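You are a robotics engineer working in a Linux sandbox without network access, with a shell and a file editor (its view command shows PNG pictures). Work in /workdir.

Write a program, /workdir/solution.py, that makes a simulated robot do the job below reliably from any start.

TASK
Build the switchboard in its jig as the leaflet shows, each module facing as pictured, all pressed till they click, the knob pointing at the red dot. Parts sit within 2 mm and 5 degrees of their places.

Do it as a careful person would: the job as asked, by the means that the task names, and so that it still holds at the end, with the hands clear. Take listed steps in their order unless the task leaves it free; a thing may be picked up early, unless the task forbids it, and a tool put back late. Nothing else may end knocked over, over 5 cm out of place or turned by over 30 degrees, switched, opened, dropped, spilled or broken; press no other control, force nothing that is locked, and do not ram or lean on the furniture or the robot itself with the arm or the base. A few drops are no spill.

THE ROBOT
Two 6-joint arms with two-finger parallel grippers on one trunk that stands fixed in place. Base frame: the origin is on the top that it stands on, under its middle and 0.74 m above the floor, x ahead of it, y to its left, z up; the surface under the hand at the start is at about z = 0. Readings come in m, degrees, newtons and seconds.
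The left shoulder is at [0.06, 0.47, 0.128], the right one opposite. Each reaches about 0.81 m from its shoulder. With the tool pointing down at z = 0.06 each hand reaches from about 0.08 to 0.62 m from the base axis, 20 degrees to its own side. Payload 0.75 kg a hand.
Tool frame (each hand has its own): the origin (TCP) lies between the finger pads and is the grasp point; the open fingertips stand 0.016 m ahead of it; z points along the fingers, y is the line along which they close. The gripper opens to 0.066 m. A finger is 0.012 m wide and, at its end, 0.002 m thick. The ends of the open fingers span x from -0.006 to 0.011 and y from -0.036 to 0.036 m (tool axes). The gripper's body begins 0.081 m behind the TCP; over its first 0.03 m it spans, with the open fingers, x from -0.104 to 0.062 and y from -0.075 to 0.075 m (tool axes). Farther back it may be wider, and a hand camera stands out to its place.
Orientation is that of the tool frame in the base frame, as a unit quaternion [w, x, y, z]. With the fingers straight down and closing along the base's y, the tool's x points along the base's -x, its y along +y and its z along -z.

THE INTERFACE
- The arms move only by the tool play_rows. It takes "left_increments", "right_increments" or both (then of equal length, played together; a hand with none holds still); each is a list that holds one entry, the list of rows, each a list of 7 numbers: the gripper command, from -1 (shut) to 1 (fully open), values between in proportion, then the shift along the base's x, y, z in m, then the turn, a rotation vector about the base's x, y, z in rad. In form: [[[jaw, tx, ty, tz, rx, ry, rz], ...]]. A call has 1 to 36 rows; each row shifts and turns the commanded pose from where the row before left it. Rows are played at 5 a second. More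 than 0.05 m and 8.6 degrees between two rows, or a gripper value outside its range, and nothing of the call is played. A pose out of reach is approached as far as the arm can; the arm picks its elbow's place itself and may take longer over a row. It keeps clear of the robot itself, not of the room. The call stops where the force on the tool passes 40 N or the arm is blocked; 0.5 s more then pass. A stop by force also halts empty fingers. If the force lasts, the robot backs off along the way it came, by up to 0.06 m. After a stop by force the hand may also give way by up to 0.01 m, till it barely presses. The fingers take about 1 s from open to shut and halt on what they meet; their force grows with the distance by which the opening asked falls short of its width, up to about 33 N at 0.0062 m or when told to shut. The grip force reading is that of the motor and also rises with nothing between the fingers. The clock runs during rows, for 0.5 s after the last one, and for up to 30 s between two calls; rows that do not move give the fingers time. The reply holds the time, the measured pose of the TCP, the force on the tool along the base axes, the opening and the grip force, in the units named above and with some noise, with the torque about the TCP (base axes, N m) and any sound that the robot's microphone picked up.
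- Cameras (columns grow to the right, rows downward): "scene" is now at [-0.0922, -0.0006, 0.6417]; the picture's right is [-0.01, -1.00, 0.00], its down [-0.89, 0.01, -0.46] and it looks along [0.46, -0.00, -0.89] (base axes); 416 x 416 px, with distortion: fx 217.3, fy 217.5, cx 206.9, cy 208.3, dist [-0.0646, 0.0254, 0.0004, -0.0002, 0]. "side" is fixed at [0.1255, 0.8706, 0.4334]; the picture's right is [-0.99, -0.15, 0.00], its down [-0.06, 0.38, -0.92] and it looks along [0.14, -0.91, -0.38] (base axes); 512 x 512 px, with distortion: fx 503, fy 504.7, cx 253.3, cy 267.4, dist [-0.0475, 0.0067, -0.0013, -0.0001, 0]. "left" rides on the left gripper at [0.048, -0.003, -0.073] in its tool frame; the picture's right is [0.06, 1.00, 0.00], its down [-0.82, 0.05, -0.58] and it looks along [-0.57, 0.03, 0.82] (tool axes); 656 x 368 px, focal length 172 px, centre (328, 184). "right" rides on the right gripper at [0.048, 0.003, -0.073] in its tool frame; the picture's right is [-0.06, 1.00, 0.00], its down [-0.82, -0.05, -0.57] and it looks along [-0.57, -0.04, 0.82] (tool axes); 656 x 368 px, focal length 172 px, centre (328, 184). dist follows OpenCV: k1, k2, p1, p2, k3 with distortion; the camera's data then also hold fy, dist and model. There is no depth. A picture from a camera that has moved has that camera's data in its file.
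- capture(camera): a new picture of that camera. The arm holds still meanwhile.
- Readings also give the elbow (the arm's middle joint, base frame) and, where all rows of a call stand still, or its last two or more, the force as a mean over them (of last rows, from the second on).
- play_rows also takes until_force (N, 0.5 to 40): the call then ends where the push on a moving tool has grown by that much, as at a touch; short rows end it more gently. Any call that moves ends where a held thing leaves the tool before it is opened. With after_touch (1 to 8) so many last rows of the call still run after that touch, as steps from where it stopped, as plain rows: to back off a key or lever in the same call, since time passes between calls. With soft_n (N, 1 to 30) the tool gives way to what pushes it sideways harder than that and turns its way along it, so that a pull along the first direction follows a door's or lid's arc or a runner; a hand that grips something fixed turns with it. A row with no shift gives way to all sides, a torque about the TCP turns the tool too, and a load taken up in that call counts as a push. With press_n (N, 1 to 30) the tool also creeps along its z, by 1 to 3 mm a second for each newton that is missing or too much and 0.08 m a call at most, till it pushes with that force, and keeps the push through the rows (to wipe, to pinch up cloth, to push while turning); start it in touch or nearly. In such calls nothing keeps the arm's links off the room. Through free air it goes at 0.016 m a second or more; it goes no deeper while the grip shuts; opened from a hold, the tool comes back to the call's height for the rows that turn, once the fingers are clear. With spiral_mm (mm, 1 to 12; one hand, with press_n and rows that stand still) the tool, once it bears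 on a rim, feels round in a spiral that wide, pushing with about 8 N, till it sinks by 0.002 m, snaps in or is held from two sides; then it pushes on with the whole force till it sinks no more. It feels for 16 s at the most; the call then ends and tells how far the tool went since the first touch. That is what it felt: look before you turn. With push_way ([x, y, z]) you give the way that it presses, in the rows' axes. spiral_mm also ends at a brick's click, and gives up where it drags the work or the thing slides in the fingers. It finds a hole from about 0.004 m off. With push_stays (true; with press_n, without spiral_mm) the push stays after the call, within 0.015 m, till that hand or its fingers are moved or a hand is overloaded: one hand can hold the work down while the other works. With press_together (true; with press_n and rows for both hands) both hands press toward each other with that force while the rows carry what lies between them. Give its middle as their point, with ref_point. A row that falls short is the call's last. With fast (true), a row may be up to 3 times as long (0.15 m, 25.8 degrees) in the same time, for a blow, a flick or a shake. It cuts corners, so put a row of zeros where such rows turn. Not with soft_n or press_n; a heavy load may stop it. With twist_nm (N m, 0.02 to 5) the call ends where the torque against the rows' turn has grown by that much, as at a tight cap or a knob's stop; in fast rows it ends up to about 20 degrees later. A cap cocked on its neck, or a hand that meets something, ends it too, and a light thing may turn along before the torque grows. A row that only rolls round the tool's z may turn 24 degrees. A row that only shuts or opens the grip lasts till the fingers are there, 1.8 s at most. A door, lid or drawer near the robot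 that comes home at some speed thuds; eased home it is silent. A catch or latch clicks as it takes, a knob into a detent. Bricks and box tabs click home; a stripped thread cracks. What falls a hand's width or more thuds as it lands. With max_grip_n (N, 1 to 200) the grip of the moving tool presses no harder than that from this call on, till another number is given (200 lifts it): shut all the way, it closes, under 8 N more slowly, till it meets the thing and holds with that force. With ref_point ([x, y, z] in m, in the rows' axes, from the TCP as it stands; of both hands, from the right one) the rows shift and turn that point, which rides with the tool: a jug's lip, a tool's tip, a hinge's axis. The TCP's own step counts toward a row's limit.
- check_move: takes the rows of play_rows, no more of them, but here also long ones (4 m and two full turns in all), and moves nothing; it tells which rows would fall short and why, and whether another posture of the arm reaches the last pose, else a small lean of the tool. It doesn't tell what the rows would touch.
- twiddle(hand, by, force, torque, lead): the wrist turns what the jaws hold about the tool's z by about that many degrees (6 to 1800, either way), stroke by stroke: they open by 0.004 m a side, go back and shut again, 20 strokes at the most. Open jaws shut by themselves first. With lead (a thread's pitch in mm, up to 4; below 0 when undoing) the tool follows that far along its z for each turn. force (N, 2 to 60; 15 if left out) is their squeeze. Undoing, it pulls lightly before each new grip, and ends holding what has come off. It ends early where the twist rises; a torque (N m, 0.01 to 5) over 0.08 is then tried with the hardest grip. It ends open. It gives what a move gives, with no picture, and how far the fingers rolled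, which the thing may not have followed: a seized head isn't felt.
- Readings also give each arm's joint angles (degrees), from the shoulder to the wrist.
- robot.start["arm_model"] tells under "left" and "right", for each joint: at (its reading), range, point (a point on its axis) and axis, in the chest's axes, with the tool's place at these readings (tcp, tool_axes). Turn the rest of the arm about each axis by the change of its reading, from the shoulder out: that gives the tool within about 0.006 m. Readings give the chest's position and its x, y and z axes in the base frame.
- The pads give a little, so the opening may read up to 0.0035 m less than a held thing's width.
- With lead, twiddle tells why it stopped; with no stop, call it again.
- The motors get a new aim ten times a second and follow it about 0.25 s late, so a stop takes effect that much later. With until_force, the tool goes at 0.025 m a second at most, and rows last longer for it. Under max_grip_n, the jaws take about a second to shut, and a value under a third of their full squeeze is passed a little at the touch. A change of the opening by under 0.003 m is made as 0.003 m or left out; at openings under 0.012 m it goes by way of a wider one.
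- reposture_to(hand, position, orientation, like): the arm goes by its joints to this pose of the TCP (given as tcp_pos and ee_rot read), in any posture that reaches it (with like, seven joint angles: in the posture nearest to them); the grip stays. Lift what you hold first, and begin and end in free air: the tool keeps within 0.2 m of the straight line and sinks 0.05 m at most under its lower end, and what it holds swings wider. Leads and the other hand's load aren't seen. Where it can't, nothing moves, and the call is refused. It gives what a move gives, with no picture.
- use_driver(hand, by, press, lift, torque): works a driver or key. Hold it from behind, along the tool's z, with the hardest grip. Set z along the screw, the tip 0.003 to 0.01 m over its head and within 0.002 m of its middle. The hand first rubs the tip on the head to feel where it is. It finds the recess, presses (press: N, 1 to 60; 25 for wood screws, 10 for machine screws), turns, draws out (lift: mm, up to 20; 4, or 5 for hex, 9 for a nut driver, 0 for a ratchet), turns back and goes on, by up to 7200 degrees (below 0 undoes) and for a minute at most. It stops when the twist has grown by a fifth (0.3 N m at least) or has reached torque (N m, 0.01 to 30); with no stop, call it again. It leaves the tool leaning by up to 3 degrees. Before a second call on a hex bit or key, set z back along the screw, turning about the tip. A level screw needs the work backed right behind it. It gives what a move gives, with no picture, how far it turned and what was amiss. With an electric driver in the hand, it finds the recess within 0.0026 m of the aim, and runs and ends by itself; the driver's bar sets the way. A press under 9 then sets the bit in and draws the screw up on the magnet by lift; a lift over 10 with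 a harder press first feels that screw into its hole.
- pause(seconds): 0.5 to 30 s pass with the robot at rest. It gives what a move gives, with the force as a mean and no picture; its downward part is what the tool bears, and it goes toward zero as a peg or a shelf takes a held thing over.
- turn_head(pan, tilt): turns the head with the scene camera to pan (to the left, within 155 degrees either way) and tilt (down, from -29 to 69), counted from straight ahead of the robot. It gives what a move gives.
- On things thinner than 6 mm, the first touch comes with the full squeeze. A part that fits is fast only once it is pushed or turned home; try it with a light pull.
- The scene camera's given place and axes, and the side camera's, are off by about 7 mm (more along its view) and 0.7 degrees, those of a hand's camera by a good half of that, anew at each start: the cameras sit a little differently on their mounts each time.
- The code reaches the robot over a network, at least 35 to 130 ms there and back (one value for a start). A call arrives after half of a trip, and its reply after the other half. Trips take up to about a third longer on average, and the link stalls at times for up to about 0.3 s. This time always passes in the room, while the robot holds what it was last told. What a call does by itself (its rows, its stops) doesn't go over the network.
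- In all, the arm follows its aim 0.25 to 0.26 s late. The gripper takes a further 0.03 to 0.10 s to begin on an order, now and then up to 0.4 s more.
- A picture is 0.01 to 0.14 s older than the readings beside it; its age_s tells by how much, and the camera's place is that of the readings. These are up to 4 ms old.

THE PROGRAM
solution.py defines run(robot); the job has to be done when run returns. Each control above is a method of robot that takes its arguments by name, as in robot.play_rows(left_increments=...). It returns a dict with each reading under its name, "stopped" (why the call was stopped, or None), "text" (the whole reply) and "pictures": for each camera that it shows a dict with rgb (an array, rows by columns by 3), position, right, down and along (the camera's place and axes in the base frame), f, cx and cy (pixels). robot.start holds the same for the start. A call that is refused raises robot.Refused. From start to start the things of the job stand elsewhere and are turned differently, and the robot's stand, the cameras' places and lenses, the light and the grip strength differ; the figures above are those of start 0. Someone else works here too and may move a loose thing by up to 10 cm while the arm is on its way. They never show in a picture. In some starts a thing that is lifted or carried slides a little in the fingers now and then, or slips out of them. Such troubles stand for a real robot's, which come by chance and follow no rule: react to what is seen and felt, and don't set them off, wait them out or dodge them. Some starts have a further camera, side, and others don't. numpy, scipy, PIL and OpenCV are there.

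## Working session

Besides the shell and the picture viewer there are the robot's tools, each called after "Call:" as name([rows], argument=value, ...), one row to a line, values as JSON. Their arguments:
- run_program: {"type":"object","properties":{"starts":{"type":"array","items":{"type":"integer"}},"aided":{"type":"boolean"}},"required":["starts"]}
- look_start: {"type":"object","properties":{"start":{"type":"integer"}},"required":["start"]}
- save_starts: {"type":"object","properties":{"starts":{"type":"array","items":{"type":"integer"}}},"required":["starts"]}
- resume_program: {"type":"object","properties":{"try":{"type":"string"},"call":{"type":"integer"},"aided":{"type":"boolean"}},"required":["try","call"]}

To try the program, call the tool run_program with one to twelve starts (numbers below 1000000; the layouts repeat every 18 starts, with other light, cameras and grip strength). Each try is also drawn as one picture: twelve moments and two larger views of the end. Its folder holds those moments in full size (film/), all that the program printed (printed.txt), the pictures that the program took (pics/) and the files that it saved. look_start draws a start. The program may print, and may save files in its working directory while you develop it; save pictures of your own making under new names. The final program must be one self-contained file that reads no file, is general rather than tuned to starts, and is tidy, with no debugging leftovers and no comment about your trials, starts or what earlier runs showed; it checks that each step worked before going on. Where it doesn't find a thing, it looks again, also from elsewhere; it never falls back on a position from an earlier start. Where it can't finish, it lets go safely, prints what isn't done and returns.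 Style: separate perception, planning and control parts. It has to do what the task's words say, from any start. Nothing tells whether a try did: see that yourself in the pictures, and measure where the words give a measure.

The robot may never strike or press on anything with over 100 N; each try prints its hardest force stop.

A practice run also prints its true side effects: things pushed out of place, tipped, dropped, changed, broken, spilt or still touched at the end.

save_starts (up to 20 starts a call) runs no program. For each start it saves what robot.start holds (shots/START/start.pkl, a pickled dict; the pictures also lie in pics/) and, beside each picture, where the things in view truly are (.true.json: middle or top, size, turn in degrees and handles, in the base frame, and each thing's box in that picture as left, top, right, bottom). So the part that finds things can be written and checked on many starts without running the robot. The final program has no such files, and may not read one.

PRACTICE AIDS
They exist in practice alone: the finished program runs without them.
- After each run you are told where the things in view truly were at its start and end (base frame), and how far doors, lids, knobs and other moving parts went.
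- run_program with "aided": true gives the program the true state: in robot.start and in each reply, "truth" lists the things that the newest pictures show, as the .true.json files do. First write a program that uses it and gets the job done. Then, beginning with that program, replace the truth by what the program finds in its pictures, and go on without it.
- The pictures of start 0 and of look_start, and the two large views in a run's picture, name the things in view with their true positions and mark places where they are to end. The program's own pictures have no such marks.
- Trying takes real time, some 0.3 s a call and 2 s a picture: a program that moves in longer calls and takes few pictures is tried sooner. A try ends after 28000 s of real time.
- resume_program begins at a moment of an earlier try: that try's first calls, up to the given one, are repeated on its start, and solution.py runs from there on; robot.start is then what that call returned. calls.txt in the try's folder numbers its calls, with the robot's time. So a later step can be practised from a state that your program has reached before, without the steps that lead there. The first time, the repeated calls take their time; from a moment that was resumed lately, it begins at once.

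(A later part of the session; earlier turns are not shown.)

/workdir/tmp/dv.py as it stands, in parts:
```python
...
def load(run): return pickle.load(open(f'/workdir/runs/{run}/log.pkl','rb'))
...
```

View /workdir/runs/024_start10/film.png

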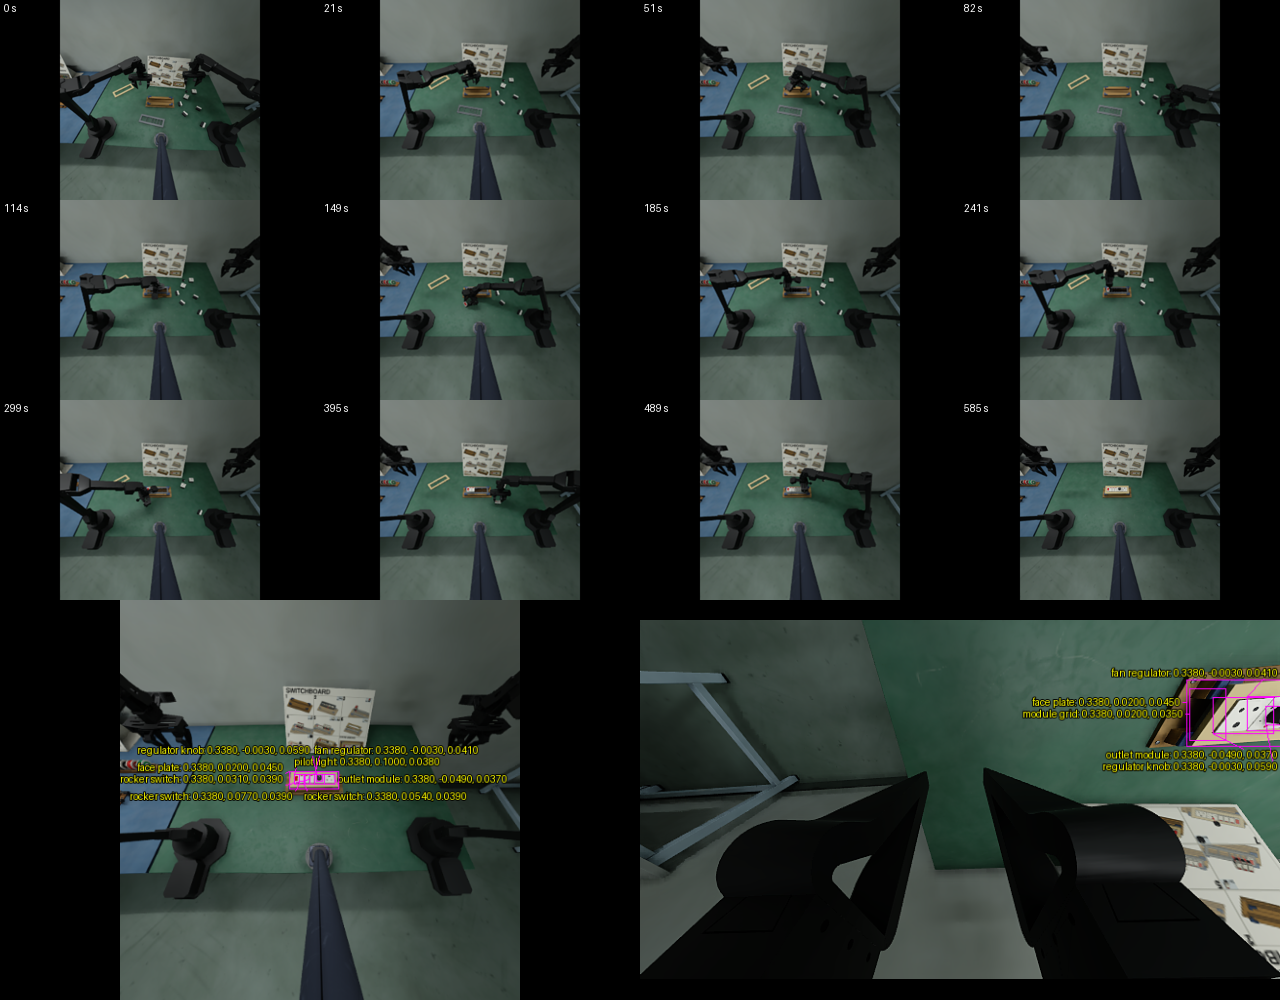

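```bash
cd /workdir && ls -la --time-style=full-iso runs/024_start*/dbg.txt; python3 - <<'E'
import pickle
for s in (0,9,10,11):
    L=pickle.load(open(f'runs/024_start{s}/log.pkl','rb'))
    print(s,len(L),L[-1][3], sum(e[0]=='capture' for e in L))
    print([ (i,e[2].get('heard')) for i,e in enumerate([e for e in L if e[0]!='note']) if isinstance(e[2],dict) and e[2].get('heard')])
E
grep -n "PICK\|SEAT\|MISHAP\|PUT\|pushed" runs/024_start0/dbg.txt | cut -c1-150
```

```text
-rw-r--r-- 1 agent agent 53128 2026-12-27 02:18:32.377843253 +0000 runs/024_start0/dbg.txt
-rw-r--r-- 1 agent agent 18302 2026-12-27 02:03:32.680916120 +0000 runs/024_start10/dbg.txt
-rw-r--r-- 1 agent agent 29318 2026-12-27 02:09:22.553129578 +0000 runs/024_start11/dbg.txt
-rw-r--r-- 1 agent agent 48685 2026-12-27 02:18:34.560773387 +0000 runs/024_start9/dbg.txt
0 882 1675.4998602867126 178
[(130, 'snap'), (198, 'snap'), (200, 'pop'), (241, 'snap'), (287, 'snap'), (312, 'snap'), (336, 'snap')]
9 925 1678.3418598175049 176
[(131, 'snap'), (207, 'snap'), (348, 'snap'), (349, 'pop'), (413, 'snap'), (438, 'snap'), (463, 'snap'), (499, 'pop'), (687, 'snap'), (743, 'snap')]
10 467 775.3566172122955 94
[(112, 'snap'), (157, 'snap'), (197, 'snap'), (260, 'snap'), (285, 'snap'), (310, 'snap'), (344, 'snap'), (369, 'snap')]
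11 666 1126.5482332706451 128
[(109, 'snap'), (153, 'snap'), (217, 'snap'), (284, 'snap'), (307, 'snap'), (332, 'snap'), (366, 'snap'), (532, 'snap')]
36:#47 85s PICK left grid (0.230,0.239,0.000) upright y93 lean 15 w26
41:#56 101s SEAT left grid
53:#66 119s   pushed [ 0.4 -1.6 -0.9 -0.3 -0.1 -0.3] [ 1.3 -4.4  8.7] clicks 0
58:#70 123s SEATED
59:#70 123s PICK right pilot (0.230,-0.121,0.009) left side y113 lean 20 w32
64:#79 142s PUT right pilot (0.162,-0.044,0.010) left side y60
67:#89 159s PICK left pilot (0.162,-0.044,0.009) left side y60 lean 47 w45
72:#98 176s PUT left pilot (0.290,0.150,0.000) upright y-120
75:#108 193s PICK left pilot (0.291,0.148,-0.001) upright y-120 lean 0 w45
80:#116 203s SEAT left pilot
92:#130 221s   pushed [-0.8 -0.4  0.2  0.1 -0.2  0. ] [ 0.3 -1.5 17. ] clicks 1
95:#133 224s SEATED
96:#133 224s PICK right rocker (0.294,-0.204,0.009) right side y-166 lean 4 w32
99:#138 237s !!! MISHAP <run_path>.Mishap: the rocker is not where it was ['_persist', '_fit', '_move', 'pick', 'track']
100:#139 239s PICK right rocker (0.456,-0.189,0.009) right side y-148 lean 5 w32
105:#147 251s PUT right rocker (0.440,-0.193,0.010) right side y90
108:#155 267s PICK right rocker (0.440,-0.192,0.013) right side y90 lean 47 w45
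113:#163 279s PUT right rocker (0.410,-0.210,0.000) upright y-60
116:#173 297s PICK right rocker (0.412,-0.209,-0.000) upright y-60 lean 15 w45
121:#181 306s SEAT right rocker
133:#198 329s   pushed [ 1.6 -0.9  0.5  0.  -0.1 -0.6] [ 6.3  7.1 22.4] clicks 1
136:#201 333s SEATED
137:#201 333s PICK right rocker (0.365,-0.389,0.009) right side y-106 lean 32 w45
142:#209 347s PUT right rocker (0.410,-0.210,0.000) upright y-60
145:#219 363s PICK right rocker (0.413,-0.209,0.001) upright y-60 lean 15 w45
150:#227 376s SEAT right rocker
162:#241 396s   pushed [ 1.5 -0.2  0.1  0.4 -0.4 -0.2] [ 0.8 -1.5 15.3] clicks 2
165:#244 400s SEATED
169:#248 405s PICK right rocker (0.290,-0.281,0.009) right side y-172 lean 32 w45
174:#256 417s PUT right rocker (0.320,-0.240,0.000) upright y-60
177:#266 433s PICK right rocker (0.321,-0.238,0.000) upright y-61 lean 0 w45
182:#274 447s SEAT right rocker
194:#287 465s   pushed [ 1.7 -0.9 -0.2  0.1 -0.3 -0.3] [ 0.8 -3.2 15.2] clicks 3
197:#290 469s SEATED
198:#290 469s PICK right regulator (0.132,-0.195,-0.001) upright y57 lean 15 w45
203:#298 482s SEAT right regulator
215:#312 503s   pushed [ 1.6 -0.3  0.4  0.3 -0.2 -0.4] [ 5.2  2.6 16.2] clicks 4
218:#315 507s SEATED
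219:#315 507s PICK right outlet (0.193,-0.296,-0.001) upright y153 lean 1 w45
224:#323 518s SEAT right outlet
236:#336 538s   pushed [ 0.3 -1.1 -1.5 -0.1  0.   0.1] [ 4.   2.2 17.6] clicks 5
239:#339 542s SEATED
240:#339 542s PICK left plate (0.481,0.295,0.000) upright y60 lean 15 w20
245:#348 556s SEAT left plate
298:#390 626s !!! MISHAP <run_path>.Mishap: the plate does not enter its seat ['_persist', '_fit', '_move', 'seat', '_enter']
299:#391 627s SEAT left plate
352:#433 692s !!! MISHAP <run_path>.Mishap: the plate does not enter its seat ['_persist', '_fit', '_move', 'seat', '_enter']
353:#434 693s SEAT left plate
406:#476 760s !!! MISHAP <run_path>.Mishap: the plate does not enter its seat ['_persist', '_fit', '_move', 'seat', '_enter']
407:#477 762s SEAT left plate
460:#519 828s !!! MISHAP <run_path>.Mishap: the plate does not enter its seat ['_persist', '_fit', '_move', 'seat', '_enter']
461:#520 830s SEAT left plate
514:#562 897s !!! MISHAP <run_path>.Mishap: the plate does not enter its seat ['_persist', '_fit', '_move', 'seat', '_enter']
515:#563 898s SEAT left plate
568:#605 965s !!! MISHAP <run_path>.Mishap: the plate does not enter its seat ['_persist', '_fit', '_move', 'seat', '_enter']
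569:#606 966s SEAT left plate
622:#648 1034s !!! MISHAP <run_path>.Mishap: the plate does not enter its seat ['_persist', '_fit', '_move', 'seat', '_enter']
623:#649 1035s SEAT left plate
676:#691 1102s !!! MISHAP <run_path>.Mishap: the plate does not enter its seat ['_persist', '_fit', '_move', 'seat', '_enter']
677:#692 1103s PUT left plate (0.320,0.180,-0.001) upright y-0
```

```bash
cd /workdir && awk '/SEAT left plate/{f=1} f' runs/024_start0/dbg.txt | head -70 | cut -c1-160
```

```text
#348 556s SEAT left plate
#350 560s    held plate -> 0.99 slip [-0.1 -0.1 -0.  -0.1 -0.   0. ]
#350 560s    sight board [-0.2  0.3 -0.3 -0.1 -0.3  0.1] part in board [  -1.8    1.    86.4    1.1   -0.8 -179.8]
#351 562s       step 2 to z 83.0 err [ 0.8  0.8  1.4  0.3 -0.1] [-4.8  7.  -2.4]
#352 563s       step 3 to z 73.0 err [ 1.1  0.5  1.2 -0.1 -0.2] [ 1.1 -1.3  0.7]
#353 563s    held plate -> 0.94 slip [ 0.1  0.2 -0.   0.2 -0.   0. ]
#353 563s    sight board [ 0.  -0.1  0.4  0.1 -0.1 -0. ] part in board [  -1.6    4.2   74.     3.5  -13.5 -179.4]
#354 565s       step 3 to z 67.0 err [-0.6 -0.9 -1.6 -0.2  0.1] [ 1.2 -1.   1.8]
#355 566s       step 2 to z 62.0 err [-0.8 -1.4 -1.3 -0.4  0.5] [-2.9  4.6 -0.1]
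#356 571s       step 23 to z 46.0 err [ 1.4  0.9  4.9  0.4 -0.8] [-1.6  2.7 -1.5]
#357 571s    held plate -> 0.97 slip [ 0.3 -0.1 -0.  -0.2 -0.1 -0.2]
#357 571s    sight board [ 0.2 -0.6  0.1 -0.   0.2 -0.1] part in board [   0.5    1.3   51.2    0.9    0.5 -179.7]
#358 574s       step 7 to z 78.2 err [-0.2  2.3  0.9  0.6 -0.2] [ 0.5 -0.6 -3.2]
#359 575s       step 2 to z 81.5 err [ 0.7 -0.7  2.9  0.3 -0.2] [-4.7  6.5 -0.9]
#360 576s       step 4 to z 71.5 err [ 0.6 -0.6 -1.5 -0.1 -0.1] [-2.1  2.3  0.1]
#361 576s    held plate -> 0.91 slip [-0.1  0.1 -0.   0.2  0.   0.1]
#361 576s    sight board [ 0.3 -0.2  0.1  0.1 -0.4 -0.1] part in board [ -2.2   3.1  69.7  -3.5  13.9 179.4]
#362 578s       step 2 to z 65.5 err [ 0.2 -0.2  1.6 -0.2 -0.1] [ 0.4 -0.9  2. ]
#363 579s       step 3 to z 60.5 err [ 0.5  0.8 -0.1  0.1  0.1] [ 1.3 -0.7  2. ]
#364 584s       step 23 to z 44.5 err [ 0.7 -0.2  6.3  0.1 -0.8] [-0.5  0.7  2. ]
#365 584s    held plate -> 0.98 slip [ 0.2 -0.1 -0.  -0.2 -0.  -0.1]
#365 584s    sight board [-0.2 -0.1 -0.2 -0.1  0.3  0. ] part in board [   0.6    0.4   51.1    0.9    0.5 -179.6]
#366 586s       step 7 to z 78.1 err [-0.9 -0.1 -3.4 -0.1  0.1] [ 0.1 -1.2 -3.9]
#367 588s       step 2 to z 82.0 err [-0.  -0.3  1.8  0.5  0. ] [-3.9  7.2 -1.7]
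#368 589s       step 3 to z 72.0 err [ 0.2 -1.1 -0.2 -0.7  0.1] [-0.9  1.5  0.1]
#369 589s    held plate -> 0.92 slip [-0.1  0.1 -0.   0.1  0.   0.1]
#369 589s    sight board [-0.3  0.1  0.2  0.   0.1  0. ] part in board [ -3.8   2.9  71.8  -3.1  13.8 179.1]
#370 591s       step 3 to z 66.0 err [ 0.2  0.9  0.4  0.1 -0.1] [ 1.4 -0.3  1.8]
#371 592s       step 3 to z 61.0 err [-0.7  0.6 -1.3  0.1  0. ] [ 1.3 -1.2  0.6]
#372 597s       step 23 to z 45.0 err [ 1.8 -0.6  4.6 -0.1 -0.7] [ 0.5 -3.6  0.9]
#373 597s    held plate -> 0.98 slip [ 0.1 -0.1 -0.  -0.1  0.  -0.1]
#373 597s    sight board [ 0.2 -0.3 -0.5 -0.   0.3  0.1] part in board [  0.2  -0.6  50.2  -0.9  -0.2 179.8]
#374 600s       step 7 to z 77.2 err [-0.1 -0.1  0.  -0.2 -0. ] [ 0.7 -1.3 -2.9]
#375 601s       step 2 to z 82.0 err [-0.9  0.9  0.9  0.4  0.2] [-4.   7.3 -1.4]
#376 602s       step 3 to z 72.0 err [ 0.3  0.6  2.  -0.1 -0. ] [0.9 0.3 1.8]
#377 602s    held plate -> 0.94 slip [-0.1  0.1 -0.   0.1 -0.   0.1]
#377 602s    sight board [ 0.4  0.6  0.1  0.2 -0.4 -0. ] part in board [  -0.6    4.6   73.6    3.5  -13.7 -179. ]
#378 604s       step 4 to z 66.0 err [ 1.2 -1.2  0.5 -0.4 -0.3] [ 0.2 -0.4  0.7]
#379 605s       step 3 to z 61.0 err [-0.   0.1 -1.   0.3 -0. ] [-1.1  2.9  0.5]
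#380 610s       step 23 to z 45.0 err [-0.1  0.2  5.6 -0.2 -0.5] [-0.4  1.   7. ]
#381 610s    held plate -> 0.96 slip [ 0.2 -0.1 -0.  -0.2  0.  -0.2]
#381 610s    sight board [-0.3 -0.3  0.1 -0.2  0.2  0.1] part in board [   0.7    1.1   50.6    0.4   -0.1 -179.5]
#382 613s       step 7 to z 77.6 err [-1.2 -0.9 -3.1 -0.2  0.5] [ 1.  -0.3 -3.9]
#383 614s       step 2 to z 84.0 err [-0.2  1.3  2.1  0.3 -0.1] [-4.   6.6 -1.2]
#384 615s       step 3 to z 74.0 err [ 0.4  0.2  1.2 -0.2 -0.4] [ 1.  -0.9  2.2]
#385 615s    held plate -> 0.94 slip [-0.1  0.1 -0.   0.2  0.   0.1]
#385 615s    sight board [ 0.2 -0.2  0.2  0.2 -0.2 -0. ] part in board [ -2.3   4.1  75.1  -4.1  13.6 179.3]
#386 617s       step 3 to z 68.0 err [-0.4 -0.4 -2.6 -0.2  0.3] [-1.9  4.6 -1. ]
#387 618s       step 2 to z 63.0 err [1.1 0.1 0.7 0.1 0. ] [ 0.5 -0.5 -0.3]
#388 623s       step 23 to z 47.0 err [ 0.6 -0.9  2.9 -0.  -0.3] [ 1.1 -2.5  4.9]
#389 623s    held plate -> 0.95 slip [-0.1 -0.2 -0.  -0.1 -0.2 -0.2]
#389 623s    sight board [-0.1  0.1 -0.2 -0.2  0.4  0. ] part in board [   0.5    0.    50.4   -0.3    0.4 -179.6]
#390 626s       step 7 to z 77.3 err [-0.6 -0.  -1.  -0.3  0. ] [ 0.5 -0.5 -2.5]
#390 626s !!! MISHAP <run_path>.Mishap: the plate does not enter its seat ['_persist', '_fit', '_move', 'seat', '_enter']
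#391 627s SEAT left plate
#393 628s    held plate -> 1.00 slip [-0.2  0.   0.   0.1  0.   0.2]
#393 628s    sight board [-0.2 -0.3 -0.   0.1  0.3  0. ] part in board [  1.2  -0.1  87.4  -0.2  -0.8 179.6]
#394 630s       step 2 to z 83.0 err [-1.8  0.2 -2.3  0.2  0.4] [-3.8  6.6 -1.8]
#395 631s       step 2 to z 73.0 err [ 0.7 -0.1  0.9 -0.2  0.1] [0.3 0.  1.4]
#396 631s    held plate -> 0.94 slip [ 0.1  0.1 -0.   0.1 -0.   0. ]
#396 631s    sight board [ 0.4 -0.4  0.1 -0.1 -0.5  0. ] part in board [  -1.9    3.8   74.     3.   -14.2 -179.1]
#397 633s       step 3 to z 67.0 err [-0.4 -1.4 -5.6 -0.2  0. ] [ 4.7 -8.  -1.1]
#398 634s       step 1 to z 62.0 err [ 1.1  0.1  1.9  0.  -0.1] [ 1.8 -3.2 -1.3]
#399 639s       step 23 to z 46.0 err [ 0.5 -0.7  4.3  0.  -0.6] [ 1.9 -5.1  2.5]
#400 639s    held plate -> 0.92 slip [ 0.   0.  -0.   0.1 -0.3  0. ]
#400 639s    sight board [-0.3 -0.1 -0.2 -0.2  0.5 -0. ] part in board [   0.4   -0.2   50.5    0.     1.1 -179.9]
#401 641s       step 7 to z 77.5 err [ 0.   0.2  2.1 -0.3 -0. ] [ 0.  -1.5 -4.6]
#402 642s       step 2 to z 81.5 err [-0.9  0.8  1.7  0.6  0.1] [-4.4  5.9 -1.7]
#403 644s       step 3 to z 71.5 err [-0.1 -1.1 -1.9 -0.3  0.1] [-2.   2.5  0.8]
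#404 644s    held plate -> 0.95 slip [-0. -0. -0. -0. -0.  0.]
```

```bash
cd /workdir && cat src/a_head.py | sed -n 1,87p; sed -n 1,112p src/c_parts.py
```

```text
"""Builds the switchboard in its jig with two soft arms and their hand cameras."""
from contextlib import suppress
from copy import copy
from functools import cache, cached_property
from itertools import product

import cv2
import numpy as np
from scipy.spatial.transform import Rotation

MM = 1e-3
DEG = np.pi / 180
X, Y, Z = np.eye(3)


# ======================================================================================
# Geometry: poses are 4 x 4 matrices, lengths metres, angles radians
# ======================================================================================

def turn(vector):
    """The rotation matrix of a rotation vector."""
    return Rotation.from_rotvec(vector).as_matrix()


def turn_vector(matrix):
    """The rotation vector of a rotation matrix."""
    return Rotation.from_matrix(matrix).as_rotvec()


def pose(position=(0, 0, 0), rotation=np.eye(3)):
    """A pose, or an array of poses from arrays of positions and rotations."""
    position = np.asarray(position, float)
    result = np.zeros(np.broadcast_shapes(position.shape[:-1], rotation.shape[:-2]) + (4, 4))
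    result[..., :3, :3], result[..., :3, 3], result[..., 3, 3] = rotation, position, 1
    return result


def flat_pose(x, y, z, yaw):
    return pose((x, y, z), turn(Z * yaw))


def inverse(frame):
    return pose(-frame[:3, :3].T @ frame[:3, 3], frame[:3, :3].T)


def carry(frame, points):
    return np.asarray(points) @ frame[:3, :3].T + frame[:3, 3]


def difference(target, source):
    """The shift and turn, along the base axes, that take source to target."""
    rotation = target[..., :3, :3] @ np.swapaxes(source[..., :3, :3], -1, -2)
    return np.concatenate([target[..., :3, 3] - source[..., :3, 3], turn_vector(rotation)], axis=-1)


def moved(frame, step):
    """The frame after a shift and a turn about its own origin, both along the base axes."""
    return pose(frame[..., :3, 3] + step[..., :3], turn(step[..., 3:]) @ frame[..., :3, :3])


def shifted(frame, shift):
    return pose(frame[..., :3, 3] + shift, frame[..., :3, :3])


def straight_path(start, end, stride, swing=6 * DEG):
    """Poses from just after start to end, at most a stride and a swing apart."""
    step = difference(end, start)
    count = int(np.ceil(max(length(step[:3]) / stride, length(step[3:]) / swing, 1)))
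    return moved(start, np.outer(np.arange(1, count + 1) / count, step))


def yaw_of(frame):
    """The heading of a thing, taken from its y axis, which is level in every resting pose."""
    return np.arctan2(-frame[0, 1], frame[1, 1])


def wrap(angle, period=2 * np.pi):
    return (angle + period / 2) % period - period / 2


def unit(vectors):
    vectors = np.asarray(vectors, float)
    return vectors / np.maximum(np.linalg.norm(vectors, axis=-1, keepdims=True), 1e-12)


def length(vector):
    return float(np.linalg.norm(vector))
# ======================================================================================
# The parts, in mm, each standing on z = 0 and facing +y as in the leaflet
# ======================================================================================

PITCH, SLOT_DEPTH, DIVIDER = 23.0, 42.1, 2.8
GRID_SIZE, PLATE_SIZE, PLATE_WINDOW = (208.0, 73.5, 10.0), (218.0, 86.0, 9.0), (185.0, 46.7)
JIG_SIZE, RAIL_TOP, STOP_TOP = (269.0, 115.2, 10.5), 30.0, 36.8
MODULE_HEIGHT, MODULE_LENGTH, NARROW, WIDE = 30.0, 45.0, 22.2, 45.2
BODY_HEIGHT, BODY_LENGTH, CAP_OVERHANG = 18.0, 41.0, 1.3
KNOB_WIDTH, KNOB_HEIGHT, SHAFT_TOP = 25.0, 13.5, 38.0
LEAFLET_SIZE, LEAFLET_LEAN = (420.0, 300.0), pose(rotation=turn(X * -28 * DEG))
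FINGER_TIP, FINGER_MIDDLE, FOOT_SHADOW = 16.0, 3.4, 0.6
FULL_OPENING = 66 * MM
PINCH = pose((FINGER_MIDDLE * MM, 0, FINGER_TIP * MM))


def frame_prisms(size, window, paint):
    zs = (FOOT_SHADOW, size[2])
    return ([box(span(size[0]), (s * window[1] / 2, s * size[1] / 2), zs, paint) for s in (1, -1)]
            + [box((s * window[0] / 2, s * size[0] / 2), span(window[1]), zs, paint) for s in (1, -1)])


def grid_prisms():
    dividers = [box(np.add(span(DIVIDER), k * PITCH), span(SLOT_DEPTH), (FOOT_SHADOW, GRID_SIZE[2]), "grey")
                for k in (-3, -2, -1, 0, 2)]
    return frame_prisms(GRID_SIZE, (8 * PITCH - DIVIDER, SLOT_DEPTH), "grey") + dividers


def jig_prisms():
    prisms = [box(span(JIG_SIZE[0]), span(JIG_SIZE[1]), (2.5, JIG_SIZE[2]), "wood", 1.2)]
    for s in (1, -1):
        prisms.append(box(span(230), (s * 23.5, s * 48.0), (JIG_SIZE[2], RAIL_TOP + 0.7), "wood", 1.2))
        for t in (1, -1):
            prisms.append(box((t * 104.6, t * 115.7), (s * 24, s * 47.7), (RAIL_TOP + 0.7, STOP_TOP), "blue", 2))
            prisms.append(box((t * 85.1, t * 104.6), (s * 37.3, s * 47.7), (RAIL_TOP + 0.7, STOP_TOP), "blue", 2))
    return prisms


def module_prisms(width):
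    return [box(span(width), span(MODULE_LENGTH), (BODY_HEIGHT, MODULE_HEIGHT), "white", 0.6),
            box(span(width - 2 * CAP_OVERHANG), span(BODY_LENGTH), (0, BODY_HEIGHT), "dark", 0.7)]


def printed_dot(centre, diameter, paint):
    return disc(centre, diameter, (MODULE_HEIGHT, MODULE_HEIGHT + 0.1), paint)


def make_shapes():
    paddle = pose((0, 0, 32.4 * MM), turn(X * 5.4 * DEG))
    scale = [printed_dot((17.5 * np.sin(k * np.pi / 3), 17.5 * np.cos(k * np.pi / 3)), 1.4 + 0.45 * k, "dark")
             for k in range(1, 5)]
    return {
        "jig": Shape(jig_prisms(), 3.0),
        "grid": Shape(grid_prisms(), 3.0),
        "plate": Shape(frame_prisms(PLATE_SIZE, PLATE_WINDOW, "cream"), 3.0),
        "pilot": Shape(module_prisms(NARROW) + [box(span(13.4), span(29.6), (30, 32.2), "red", 0.5)], 1.5),
        "rocker": Shape(module_prisms(NARROW) + [
            box(span(17.1), span(38.2), (-4, 0), "white", 0.3, paddle),
            box(span(11.9), (11.2, 17.1), (0, 0.1), "red", 0, paddle)], 1.5),
        "regulator": Shape(module_prisms(WIDE) + scale + [
            disc((0, 0), 5.6, (MODULE_HEIGHT, SHAFT_TOP), "dark", 12),
            printed_dot((0, 17.5), 4.5, "red")], 1.5),
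        "outlet": Shape(module_prisms(WIDE) + [
            printed_dot((0, 12), 8, "dark"),
            printed_dot((9.6, -9.2), 5.6, "dark"), printed_dot((-9.6, -9.2), 5.6, "dark")], 1.5),
        "knob": Shape([disc((0, 0), KNOB_WIDTH, (0, KNOB_HEIGHT), "dark", 32, 0.8),
                       box(span(2.6), (1.0, 11.6), (KNOB_HEIGHT, KNOB_HEIGHT + 0.4), "white")], 1.0),
    }


def finger_prisms(opening):
    """The wedges of both fingers in the tool frame."""
    half = opening / 2 / MM
    return [Prism(rectangle((-16.6, 16.0), (s * (half + 4.2), s * (half + 21.2))),
                  rectangle((-1.5, 8.3), (s * half, s * (half + 1.7))), (-25, FINGER_TIP), "finger")
            for s in (1, -1)]


def knuckle_prisms(opening):
    """The thick roots of the fingers, which fill much of a hand camera's picture."""
    half = opening / 2 / MM
    return [Prism(rectangle((-30, 25), (s * (half + 6), s * (half + 70))),
                  rectangle((-16.6, 19), (s * (half + 3), s * (half + 70))), (-66, -22), "finger")
            for s in (1, -1)]


SHAPES = make_shapes()
NARROW_KINDS, WIDE_KINDS = ("rocker", "pilot"), ("outlet", "regulator")
MODULE_KINDS = NARROW_KINDS + WIDE_KINDS
RESTS = {"upright": np.eye(3), "left side": turn(Y * 85 * DEG), "right side": turn(Y * -85 * DEG),
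         "near end": turn(X * 85 * DEG), "far end": turn(X * -85 * DEG), "face down": turn(Y * np.pi)}


def resting(kind, rest, places, yaws):
    """The poses of a part that rests with its middle over the given places (x, y, z of its support)."""
    shape, rotation = SHAPES[kind], RESTS[rest]
    lift = np.r_[-(rotation @ shape.centre)[:2], -(shape.corners @ rotation[2]).min()]
    return pose(places, turn(np.multiply.outer(yaws, Z))) @ pose(lift, rotation)


def rest_of(frame):
    """The name of the resting pose that is nearest to a pose."""
    return max(RESTS, key=lambda rest: RESTS[rest][2] @ frame[2, :3])


def lookalikes(kind):
    """The kinds, each with a turn about z, that share their outline with a kind."""
    if kind in WIDE_KINDS:
        return [(other, quarter * np.pi / 2) for other in WIDE_KINDS for quarter in range(4)]
    if kind in NARROW_KINDS:
        return [("pilot", 0), ("rocker", 0), ("rocker", np.pi)]
    return [(kind, 0), (kind, np.pi)] if kind == "grid" else [(kind, 0)]
```

```bash
cd /workdir && cat tmp/calls.py; cd tmp; python3 calls.py 024_start0 190-202; python3 calls.py 024_start9 343-351;  python3 calls.py 024_start9 494-501
```

```text
# calls.py run a-b : compact listing of calls
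import sys; sys.path.insert(0,'/workdir/tmp')
from dv import *
run=sys.argv[1]; a,_,b=sys.argv[2].partition('-'); a=int(a); b=int(b or a)
n=-1
np.set_printoptions(suppress=True,linewidth=200,precision=3)
for e in load(run):
    if e[0]=='note': continue
    n+=1
    if not a<=n<=b: continue
    if e[0]=='play_rows':
        side='left' if 'left_increments' in e[1] else 'right'
        rows=np.array(e[1][side+'_increments'][0]); r=e[2]
        if isinstance(r,str): print(n,'REFUSED',r); continue
        opts={k:v for k,v in e[1].items() if 'incr' not in k}
        print(n,side[0],f'{len(rows)}rows jaw{(rows[-1,0]+1)*33:.0f}',(rows[:,1:4].sum(0)*1000).round(1),np.degrees(rows[:,4:].sum(0)).round(1),opts or '','->',f"{r['clock']:.0f}s",np.array(r[side+'_tcp_pos']),'q',r[side+'_joint angles'],'F',r[side+'_force'],f"w{r[side+'_grip_width']*1000:.1f}",r.get('heard') or '',(r['stopped'] or '')[:90])
    else: print(n,e[0],e[1])
190 capture {'camera': 'right'}
191 r 2rows jaw0 [-1.6 -1.5 -6.3] [-0.  -0.5  0.2]  -> 322s [ 0.339  0.012  0.055] q [57.3, 38.9, 0.0, 65.2, 7.8, 67.0, 144.7] F [3.6, 3.8, 3.6] w43.9  
192 r 2rows jaw0 [-1.5 -1.4 -6.1] [-0.6  0.5  0.1]  -> 323s [ 0.34   0.013  0.054] q [57.4, 38.9, 0.0, 65.4, 7.8, 66.7, 144.7] F [4.5, 3.4, 13.8] w43.9  
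193 r 2rows jaw0 [-1.2 -2.1 -5.4] [-0.8  0.5  0. ]  -> 324s [ 0.34   0.013  0.054] q [57.3, 38.8, 0.0, 65.5, 7.9, 66.5, 144.7] F [3.1, 1.8, 11.0] w43.9  
194 r 2rows jaw0 [-0.3 -1.9 -5.3] [-0.7  0.2  0.1]  -> 325s [ 0.34   0.013  0.054] q [57.3, 38.8, 0.0, 65.5, 7.9, 66.5, 144.7] F [5.9, 5.7, 15.3] w43.9  
195 r 2rows jaw0 [-0.8 -1.6 -5.2] [-0.6  0.3  0. ]  -> 326s [ 0.34   0.013  0.054] q [57.3, 38.8, 0.0, 65.6, 7.9, 66.5, 144.7] F [4.0, 3.2, 20.2] w43.9  
196 r 2rows jaw0 [-0.9 -1.6 -5.1] [-0.6  0.3  0. ]  -> 327s [ 0.34   0.012  0.054] q [57.4, 38.8, 0.0, 65.6, 7.8, 66.5, 144.8] F [0.3, -0.9, 19.1] w43.9  
197 r 2rows jaw0 [-0.9 -1.6 -5.1] [-0.6  0.3  0. ]  -> 328s [ 0.34   0.012  0.054] q [57.4, 38.8, 0.0, 65.6, 7.8, 66.5, 144.9] F [4.2, 4.1, 23.6] w43.9  
198 r 2rows jaw0 [-0.9 -1.7 -5.1] [-0.6  0.3  0. ]  -> 329s [ 0.34   0.012  0.054] q [57.4, 38.8, 0.0, 65.7, 7.8, 66.4, 145.0] F [6.3, 7.1, 22.4] w43.9 snap 
199 r 1rows jaw0 [  7.4  10.   36.6] [ 4.1 -2.4 -0.8]  -> 330s [ 0.34   0.013  0.054] q [57.3, 38.8, 0.0, 65.6, 7.9, 66.4, 144.9] F [1.1, -0.8, 8.7] w43.9  
200 r 1rows jaw54 [ 0.  0.  0.] [ 0.  0.  0.]  -> 331s [ 0.34   0.013  0.055] q [57.3, 38.8, 0.0, 65.6, 7.9, 66.3, 144.9] F [2.0, 2.6, 0.2] w53.6 pop 
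201 r 4rows jaw54 [  1.4   2.3  66.8] [ 2.6 -1.6 -0.2]  -> 333s [ 0.339  0.011  0.093] q [57.3, 36.8, 0.0, 61.7, 7.6, 72.5, 145.8] F [-1.1, -1.4, -3.0] w53.6  
202 r 28rows jaw58 [  49.2 -340.3  -48. ] [-41.9  40.  154.6]  -> 340s [ 0.388 -0.323  0.076] q [35.3, 24.2, 0.0, 93.1, -20.5, 91.8, -33.8] F [0.5, 1.2, 2.2] w58.0  
343 l 3rows jaw0 [-0.9  1.  -8.9] [ 0.1  0.4  0.6]  -> 533s [ 0.339  0.057  0.085] q [56.2, 25.2, 0.0, 82.6, -0.6, 63.3, 147.4] F [-0.3, -2.4, 2.6] w43.8  
344 l 21rows jaw0 [  0.7   5.3 -18.2] [-9.7  6.7 -0.9]  -> 538s [ 0.338  0.064  0.06 ] q [50.9, 24.4, 0.0, 90.2, 14.3, 54.5, 134.9] F [1.9, -3.8, 1.0] w43.8  
345 capture {'camera': 'left'}
346 l 2rows jaw0 [ -3.9   0.1 -15.3] [ 0.7 -0.2 -0. ]  -> 539s [ 0.339  0.064  0.058] q [51.1, 24.2, 0.0, 91.0, 13.9, 52.9, 135.4] F [0.7, 0.0, 12.3] w43.8  
347 l 2rows jaw0 [-1.3  1.8 -7.8] [ 0.8  0.6 -0. ]  -> 540s [ 0.339  0.063  0.058] q [51.1, 24.2, 0.0, 91.2, 13.8, 52.8, 135.4] F [0.1, 2.8, 18.2] w43.8  
348 l 2rows jaw0 [-1.   1.5 -4.3] [ 0.5  0.4 -0. ]  -> 541s [ 0.339  0.063  0.057] q [51.1, 24.2, 0.0, 91.2, 13.9, 52.7, 135.4] F [1.1, 0.3, 19.1] w43.8 snap 
349 l 1rows jaw0 [ 3.4 -4.5 13.6] [-1.8 -0.8 -0.3]  -> 542s [ 0.339  0.063  0.058] q [51.1, 24.2, 0.0, 91.1, 14.0, 52.9, 135.1] F [-3.3, 7.1, 10.7] w43.8 pop 
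350 l 1rows jaw54 [ 0.  0.  0.] [ 0.  0.  0.]  -> 544s [ 0.339  0.064  0.058] q [51.1, 24.2, 0.0, 91.0, 13.8, 52.9, 135.4] F [0.3, 0.1, 0.9] w53.9  
351 l 4rows jaw54 [ 1.8 -0.7 63.4] [-1.8 -1.7 -0. ]  -> 546s [ 0.337  0.065  0.094] q [51.1, 21.4, 0.0, 88.2, 13.1, 58.9, 136.2] F [-0.1, -0.1, -3.8] w53.9  
494 l 2rows jaw0 [  1.4   2.7 -11. ] [-0.7 11.  -3. ]  -> 762s [ 0.309  0.022  0.107] q [53.9, 26.8, 0.0, 77.6, 19.7, 67.7, 140.1] F [-5.0, 4.8, -2.4] w18.9  
495 l 4rows jaw0 [  2.2   0.3 -14.1] [ 0.2  0.5  0.8]  -> 763s [ 0.312  0.02   0.097] q [53.7, 27.8, 0.0, 78.0, 20.3, 66.2, 139.5] F [-2.0, 2.0, -0.8] w18.9  
496 capture {'camera': 'left'}
497 l 3rows jaw0 [-1.5 -0.9  2.3] [-0.5 -1.8  0.6]  -> 764s [ 0.312  0.02   0.09 ] q [54.0, 27.9, 0.0, 79.1, 19.5, 64.6, 140.5] F [2.3, -3.6, 0.4] w18.9  
498 l 3rows jaw0 [-1.2 -0.2 -9.6] [-0.   0.1 -0.5]  -> 766s [ 0.311  0.021  0.084] q [54.1, 27.8, 0.0, 80.4, 19.7, 63.0, 139.5] F [2.4, -2.6, 0.5] w18.9  
499 l 24rows jaw0 [ -1.3  -5.2 -13.3] [ 1.7 -9.1  1.1]  -> 771s [ 0.31   0.017  0.07 ] q [58.1, 26.5, 0.0, 84.6, 9.9, 54.9, 146.6] F [-0.4, 2.0, 2.1] w18.9 pop 
500 capture {'camera': 'left'}
501 l 7rows jaw0 [  1.8   0.8  43.6] [-1.3 -1.1  1.1]  -> 773s [ 0.311  0.018  0.095] q [58.1, 24.9, 0.0, 82.2, 8.8, 58.7, 148.2] F [-0.5, 0.0, -4.0] w18.9  
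```

```bash
cd /workdir && grep -n "PICK\|SEAT\|MISHAP\|PUT\|pushed" runs/024_start9/dbg.txt | cut -c1-170 | head -48; echo; grep -B14 -A3 "was stopped" runs/024_start9/dbg.txt | cut -c1-170
```

```text
35:#47 83s PICK left grid (0.159,0.178,0.000) upright y77 lean 0 w26
40:#56 97s SEAT left grid
52:#66 115s   pushed [ 0.1 -0.3 -0.5 -0.2  0.1  0.1] [ 1.9 -3.6 14.1] clicks 0
57:#70 119s SEATED
58:#70 119s PICK right pilot (0.474,-0.136,0.008) left side y88 lean 20 w32
63:#79 139s PUT right pilot (0.470,-0.046,0.010) left side y90
66:#90 155s PICK left pilot (0.471,-0.043,0.007) left side y90 lean 47 w45
71:#99 170s PUT left pilot (0.380,0.210,0.000) upright y-120
74:#108 187s PICK left pilot (0.381,0.209,0.001) upright y-120 lean 0 w45
79:#116 201s SEAT left pilot
91:#131 220s   pushed [ 0.2 -0.3  0.  -0.3  0.   0.2] [ 2.8 -2.2 24.2] clicks 1
94:#134 224s SEATED
95:#134 224s PICK right rocker (0.335,-0.174,0.009) right side y95 lean 25 w45
100:#143 239s PUT right rocker (0.470,0.060,0.000) upright y-90
103:#153 256s PICK left rocker (0.470,0.061,-0.001) upright y-90 lean 15 w45
108:#162 272s SEAT left rocker
120:#181 296s   pushed [ 0.1 -0.4  1.8 -0.7 -0.2  0.3] [ 6.  -2.8 37.2] clicks 1
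128:#198 315s   pushed [ 0.4 -0.4  4.  -0.7 -0.5 -0.2] [ 1.4 -4.3 38.3] clicks 1
134:#207 325s   pushed [ 0.3 -0.6  1.7 -0.3 -0.2  0.1] [ 1.3 -2.  15.9] clicks 2
135:#208 326s SEATED
136:#208 326s PICK right rocker (0.223,-0.156,0.010) right side y79 lean 2 w45
141:#217 343s PUT right rocker (0.183,-0.180,0.010) right side y180
144:#227 360s PICK right rocker (0.182,-0.179,0.008) right side y-180 lean 39 w45
149:#235 374s PUT right rocker (0.200,0.090,0.000) upright y-60
152:#245 390s PICK left rocker (0.199,0.094,0.001) upright y-60 lean 15 w45
157:#254 406s SEAT left rocker
169:#274 431s !!! MISHAP <run_path>.Mishap: the left arm was stopped ['_persist', '_fit', '_move', 'seat', '_push', 'bear', 'follow_joints', '_send']
170:#275 433s SEAT left rocker
182:#294 456s !!! MISHAP <run_path>.Mishap: the left arm was stopped ['_persist', '_fit', '_move', 'seat', '_push', 'bear', 'follow_joints', '_send']
183:#295 458s PUT left rocker (0.200,0.090,0.000) upright y-150
186:#304 472s PICK left rocker (0.200,0.089,0.001) upright y-150 lean 15 w45
191:#312 485s SEAT left rocker
233:#348 541s   pushed [ 0.4 -0.1  0.5 -0.2  0.2 -0.4] [ 1.1  0.3 19.1] clicks 3
236:#351 546s SEATED
237:#351 546s PICK right rocker (0.168,-0.292,0.009) right side y65 lean 3 w32
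242:#360 561s PUT right rocker (0.221,-0.135,0.010) right side y120
245:#370 577s PICK right rocker (0.222,-0.133,0.009) right side y120 lean 47 w45
250:#378 590s PUT right rocker (0.200,-0.150,0.000) upright y-30
253:#388 606s PICK right rocker (0.201,-0.147,-0.001) upright y-30 lean 15 w45
258:#396 615s SEAT right rocker
274:#413 637s   pushed [-1.1  0.6  0.3  0.1  0.  -0.5] [ 1.5  5.4 18.9] clicks 1
277:#416 640s SEATED
278:#416 640s PICK right regulator (0.350,-0.294,-0.001) upright y-68 lean 15 w45
283:#424 654s SEAT right regulator
295:#438 674s   pushed [ 0.3  1.2  0.3  0.3 -0.3  0.1] [ 5.9  9.3 15. ] clicks 2
298:#441 678s SEATED
299:#441 678s PICK right outlet (0.449,-0.294,-0.002) upright y-86 lean 1 w45
304:#449 688s SEAT right outlet

#252 404s   jaw 0 -> 43.8
#254 406s    held rocker -> 0.96 slip [-0.9  0.1  0.   0.3 -0.4  0. ]
#254 406s SEAT left rocker
#256 408s    held rocker -> 0.82 slip [-0.   0.   0.  -0.  -0.1 -0.1]
#256 408s    sight board [-0.1  0.3  0.3  0.  -0.1 -0.1] part in board [-34.8  -1.3  84.5  -0.1  -0.4  -0. ]
#257 410s       step 2 to z 73.0 err [-1.3  1.6  0.7 -0.3  0. ] [-3.9  6.2 -0.6]
#258 411s       step 3 to z 62.0 err [0.1 0.9 0.9 0.2 0.2] [0.6 0.3 1.9]
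#259 411s    held rocker -> 0.80 slip [ 0.1 -0.   0.   0.1 -0.  -0. ]
#259 411s    sight board [ 0.1 -0.3 -0.6 -0.1  0.1  0. ] part in board [-33.2   3.4  63.3   7.2   9.6   0.1]
#260 413s       step 4 to z 55.0 err [ 0.7 -1.2  0.2 -0.  -0.3] [ 0.6 -0.9  1.7]
#261 414s       step 3 to z 49.5 err [-0.4  0.4  0.2  0.2  0. ] [ 1.2 -1.3  2.2]
#262 419s       step 20 to z 28.0 err [1.9 0.2 0.4 0.2 0.1] [ 2.1 -2.3  0.2]
#263 419s    held rocker -> 0.91 slip [ 0.1  0.   0.  -0.   0.3  0.3]
#263 419s    sight board [-0.3 -0.7  0.4  0.1  0.4 -0. ] part in board [-33.7  -0.1  27.6   0.6   0.4  -0.6]
#274 431s !!! MISHAP <run_path>.Mishap: the left arm was stopped ['_persist', '_fit', '_move', 'seat', '_push', 'bear', 'follow_joints', '_send']
#275 433s SEAT left rocker
#277 434s    held rocker -> 0.83 slip [-0.2 -0.   0.   0.  -0.4 -0.2]
#277 434s    sight board [ 0.  -0.4 -0.2  0.  -0.1 -0. ] part in board [-33.5  -0.6  85.3  -0.1  -0.1   0.3]
#278 436s       step 2 to z 73.0 err [ 0.1  0.4 -0.3 -0.2 -0.5] [-4.2  6.5 -1.7]
#279 438s       step 3 to z 62.0 err [ 0.6  0.1  2.3  0.2 -0. ] [ 0.8 -0.8  2.5]
#280 438s    held rocker -> 0.83 slip [ 0.1 -0.   0.   0.1  0.1 -0. ]
#280 438s    sight board [ 0.   0.1 -0.1  0.   0.   0. ] part in board [-32.8   2.7  63.9   7.    9.5  -0.1]
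#281 439s       step 4 to z 55.0 err [ 0.2 -0.3 -0.1 -0.1  0.2] [ 0.8 -1.9  2.7]
#282 440s       step 3 to z 49.5 err [-0.1 -0.1 -0.5 -0.  -0.1] [ 0.8 -0.2  1.6]
#283 445s       step 20 to z 28.0 err [ 0.4  0.2 -2.5  0.1  0. ] [ 2.1 -2.8 -0.7]
#284 445s    held rocker -> 0.91 slip [ 0.  -0.   0.   0.1  0.2  0.1]
#284 445s    sight board [-0.1  0.3  0.  -0.   0.3 -0. ] part in board [-33.7  -0.2  25.    0.2   0.3  -0.5]
#294 456s !!! MISHAP <run_path>.Mishap: the left arm was stopped ['_persist', '_fit', '_move', 'seat', '_push', 'bear', 'follow_joints', '_send']
#295 458s PUT left rocker (0.200,0.090,0.000) upright y-150
#301 467s   let go (0.200,0.089,0.001) upright y-150 [-0.7  2.   8.9]
#303 470s   jaw 58 -> 57.9
```

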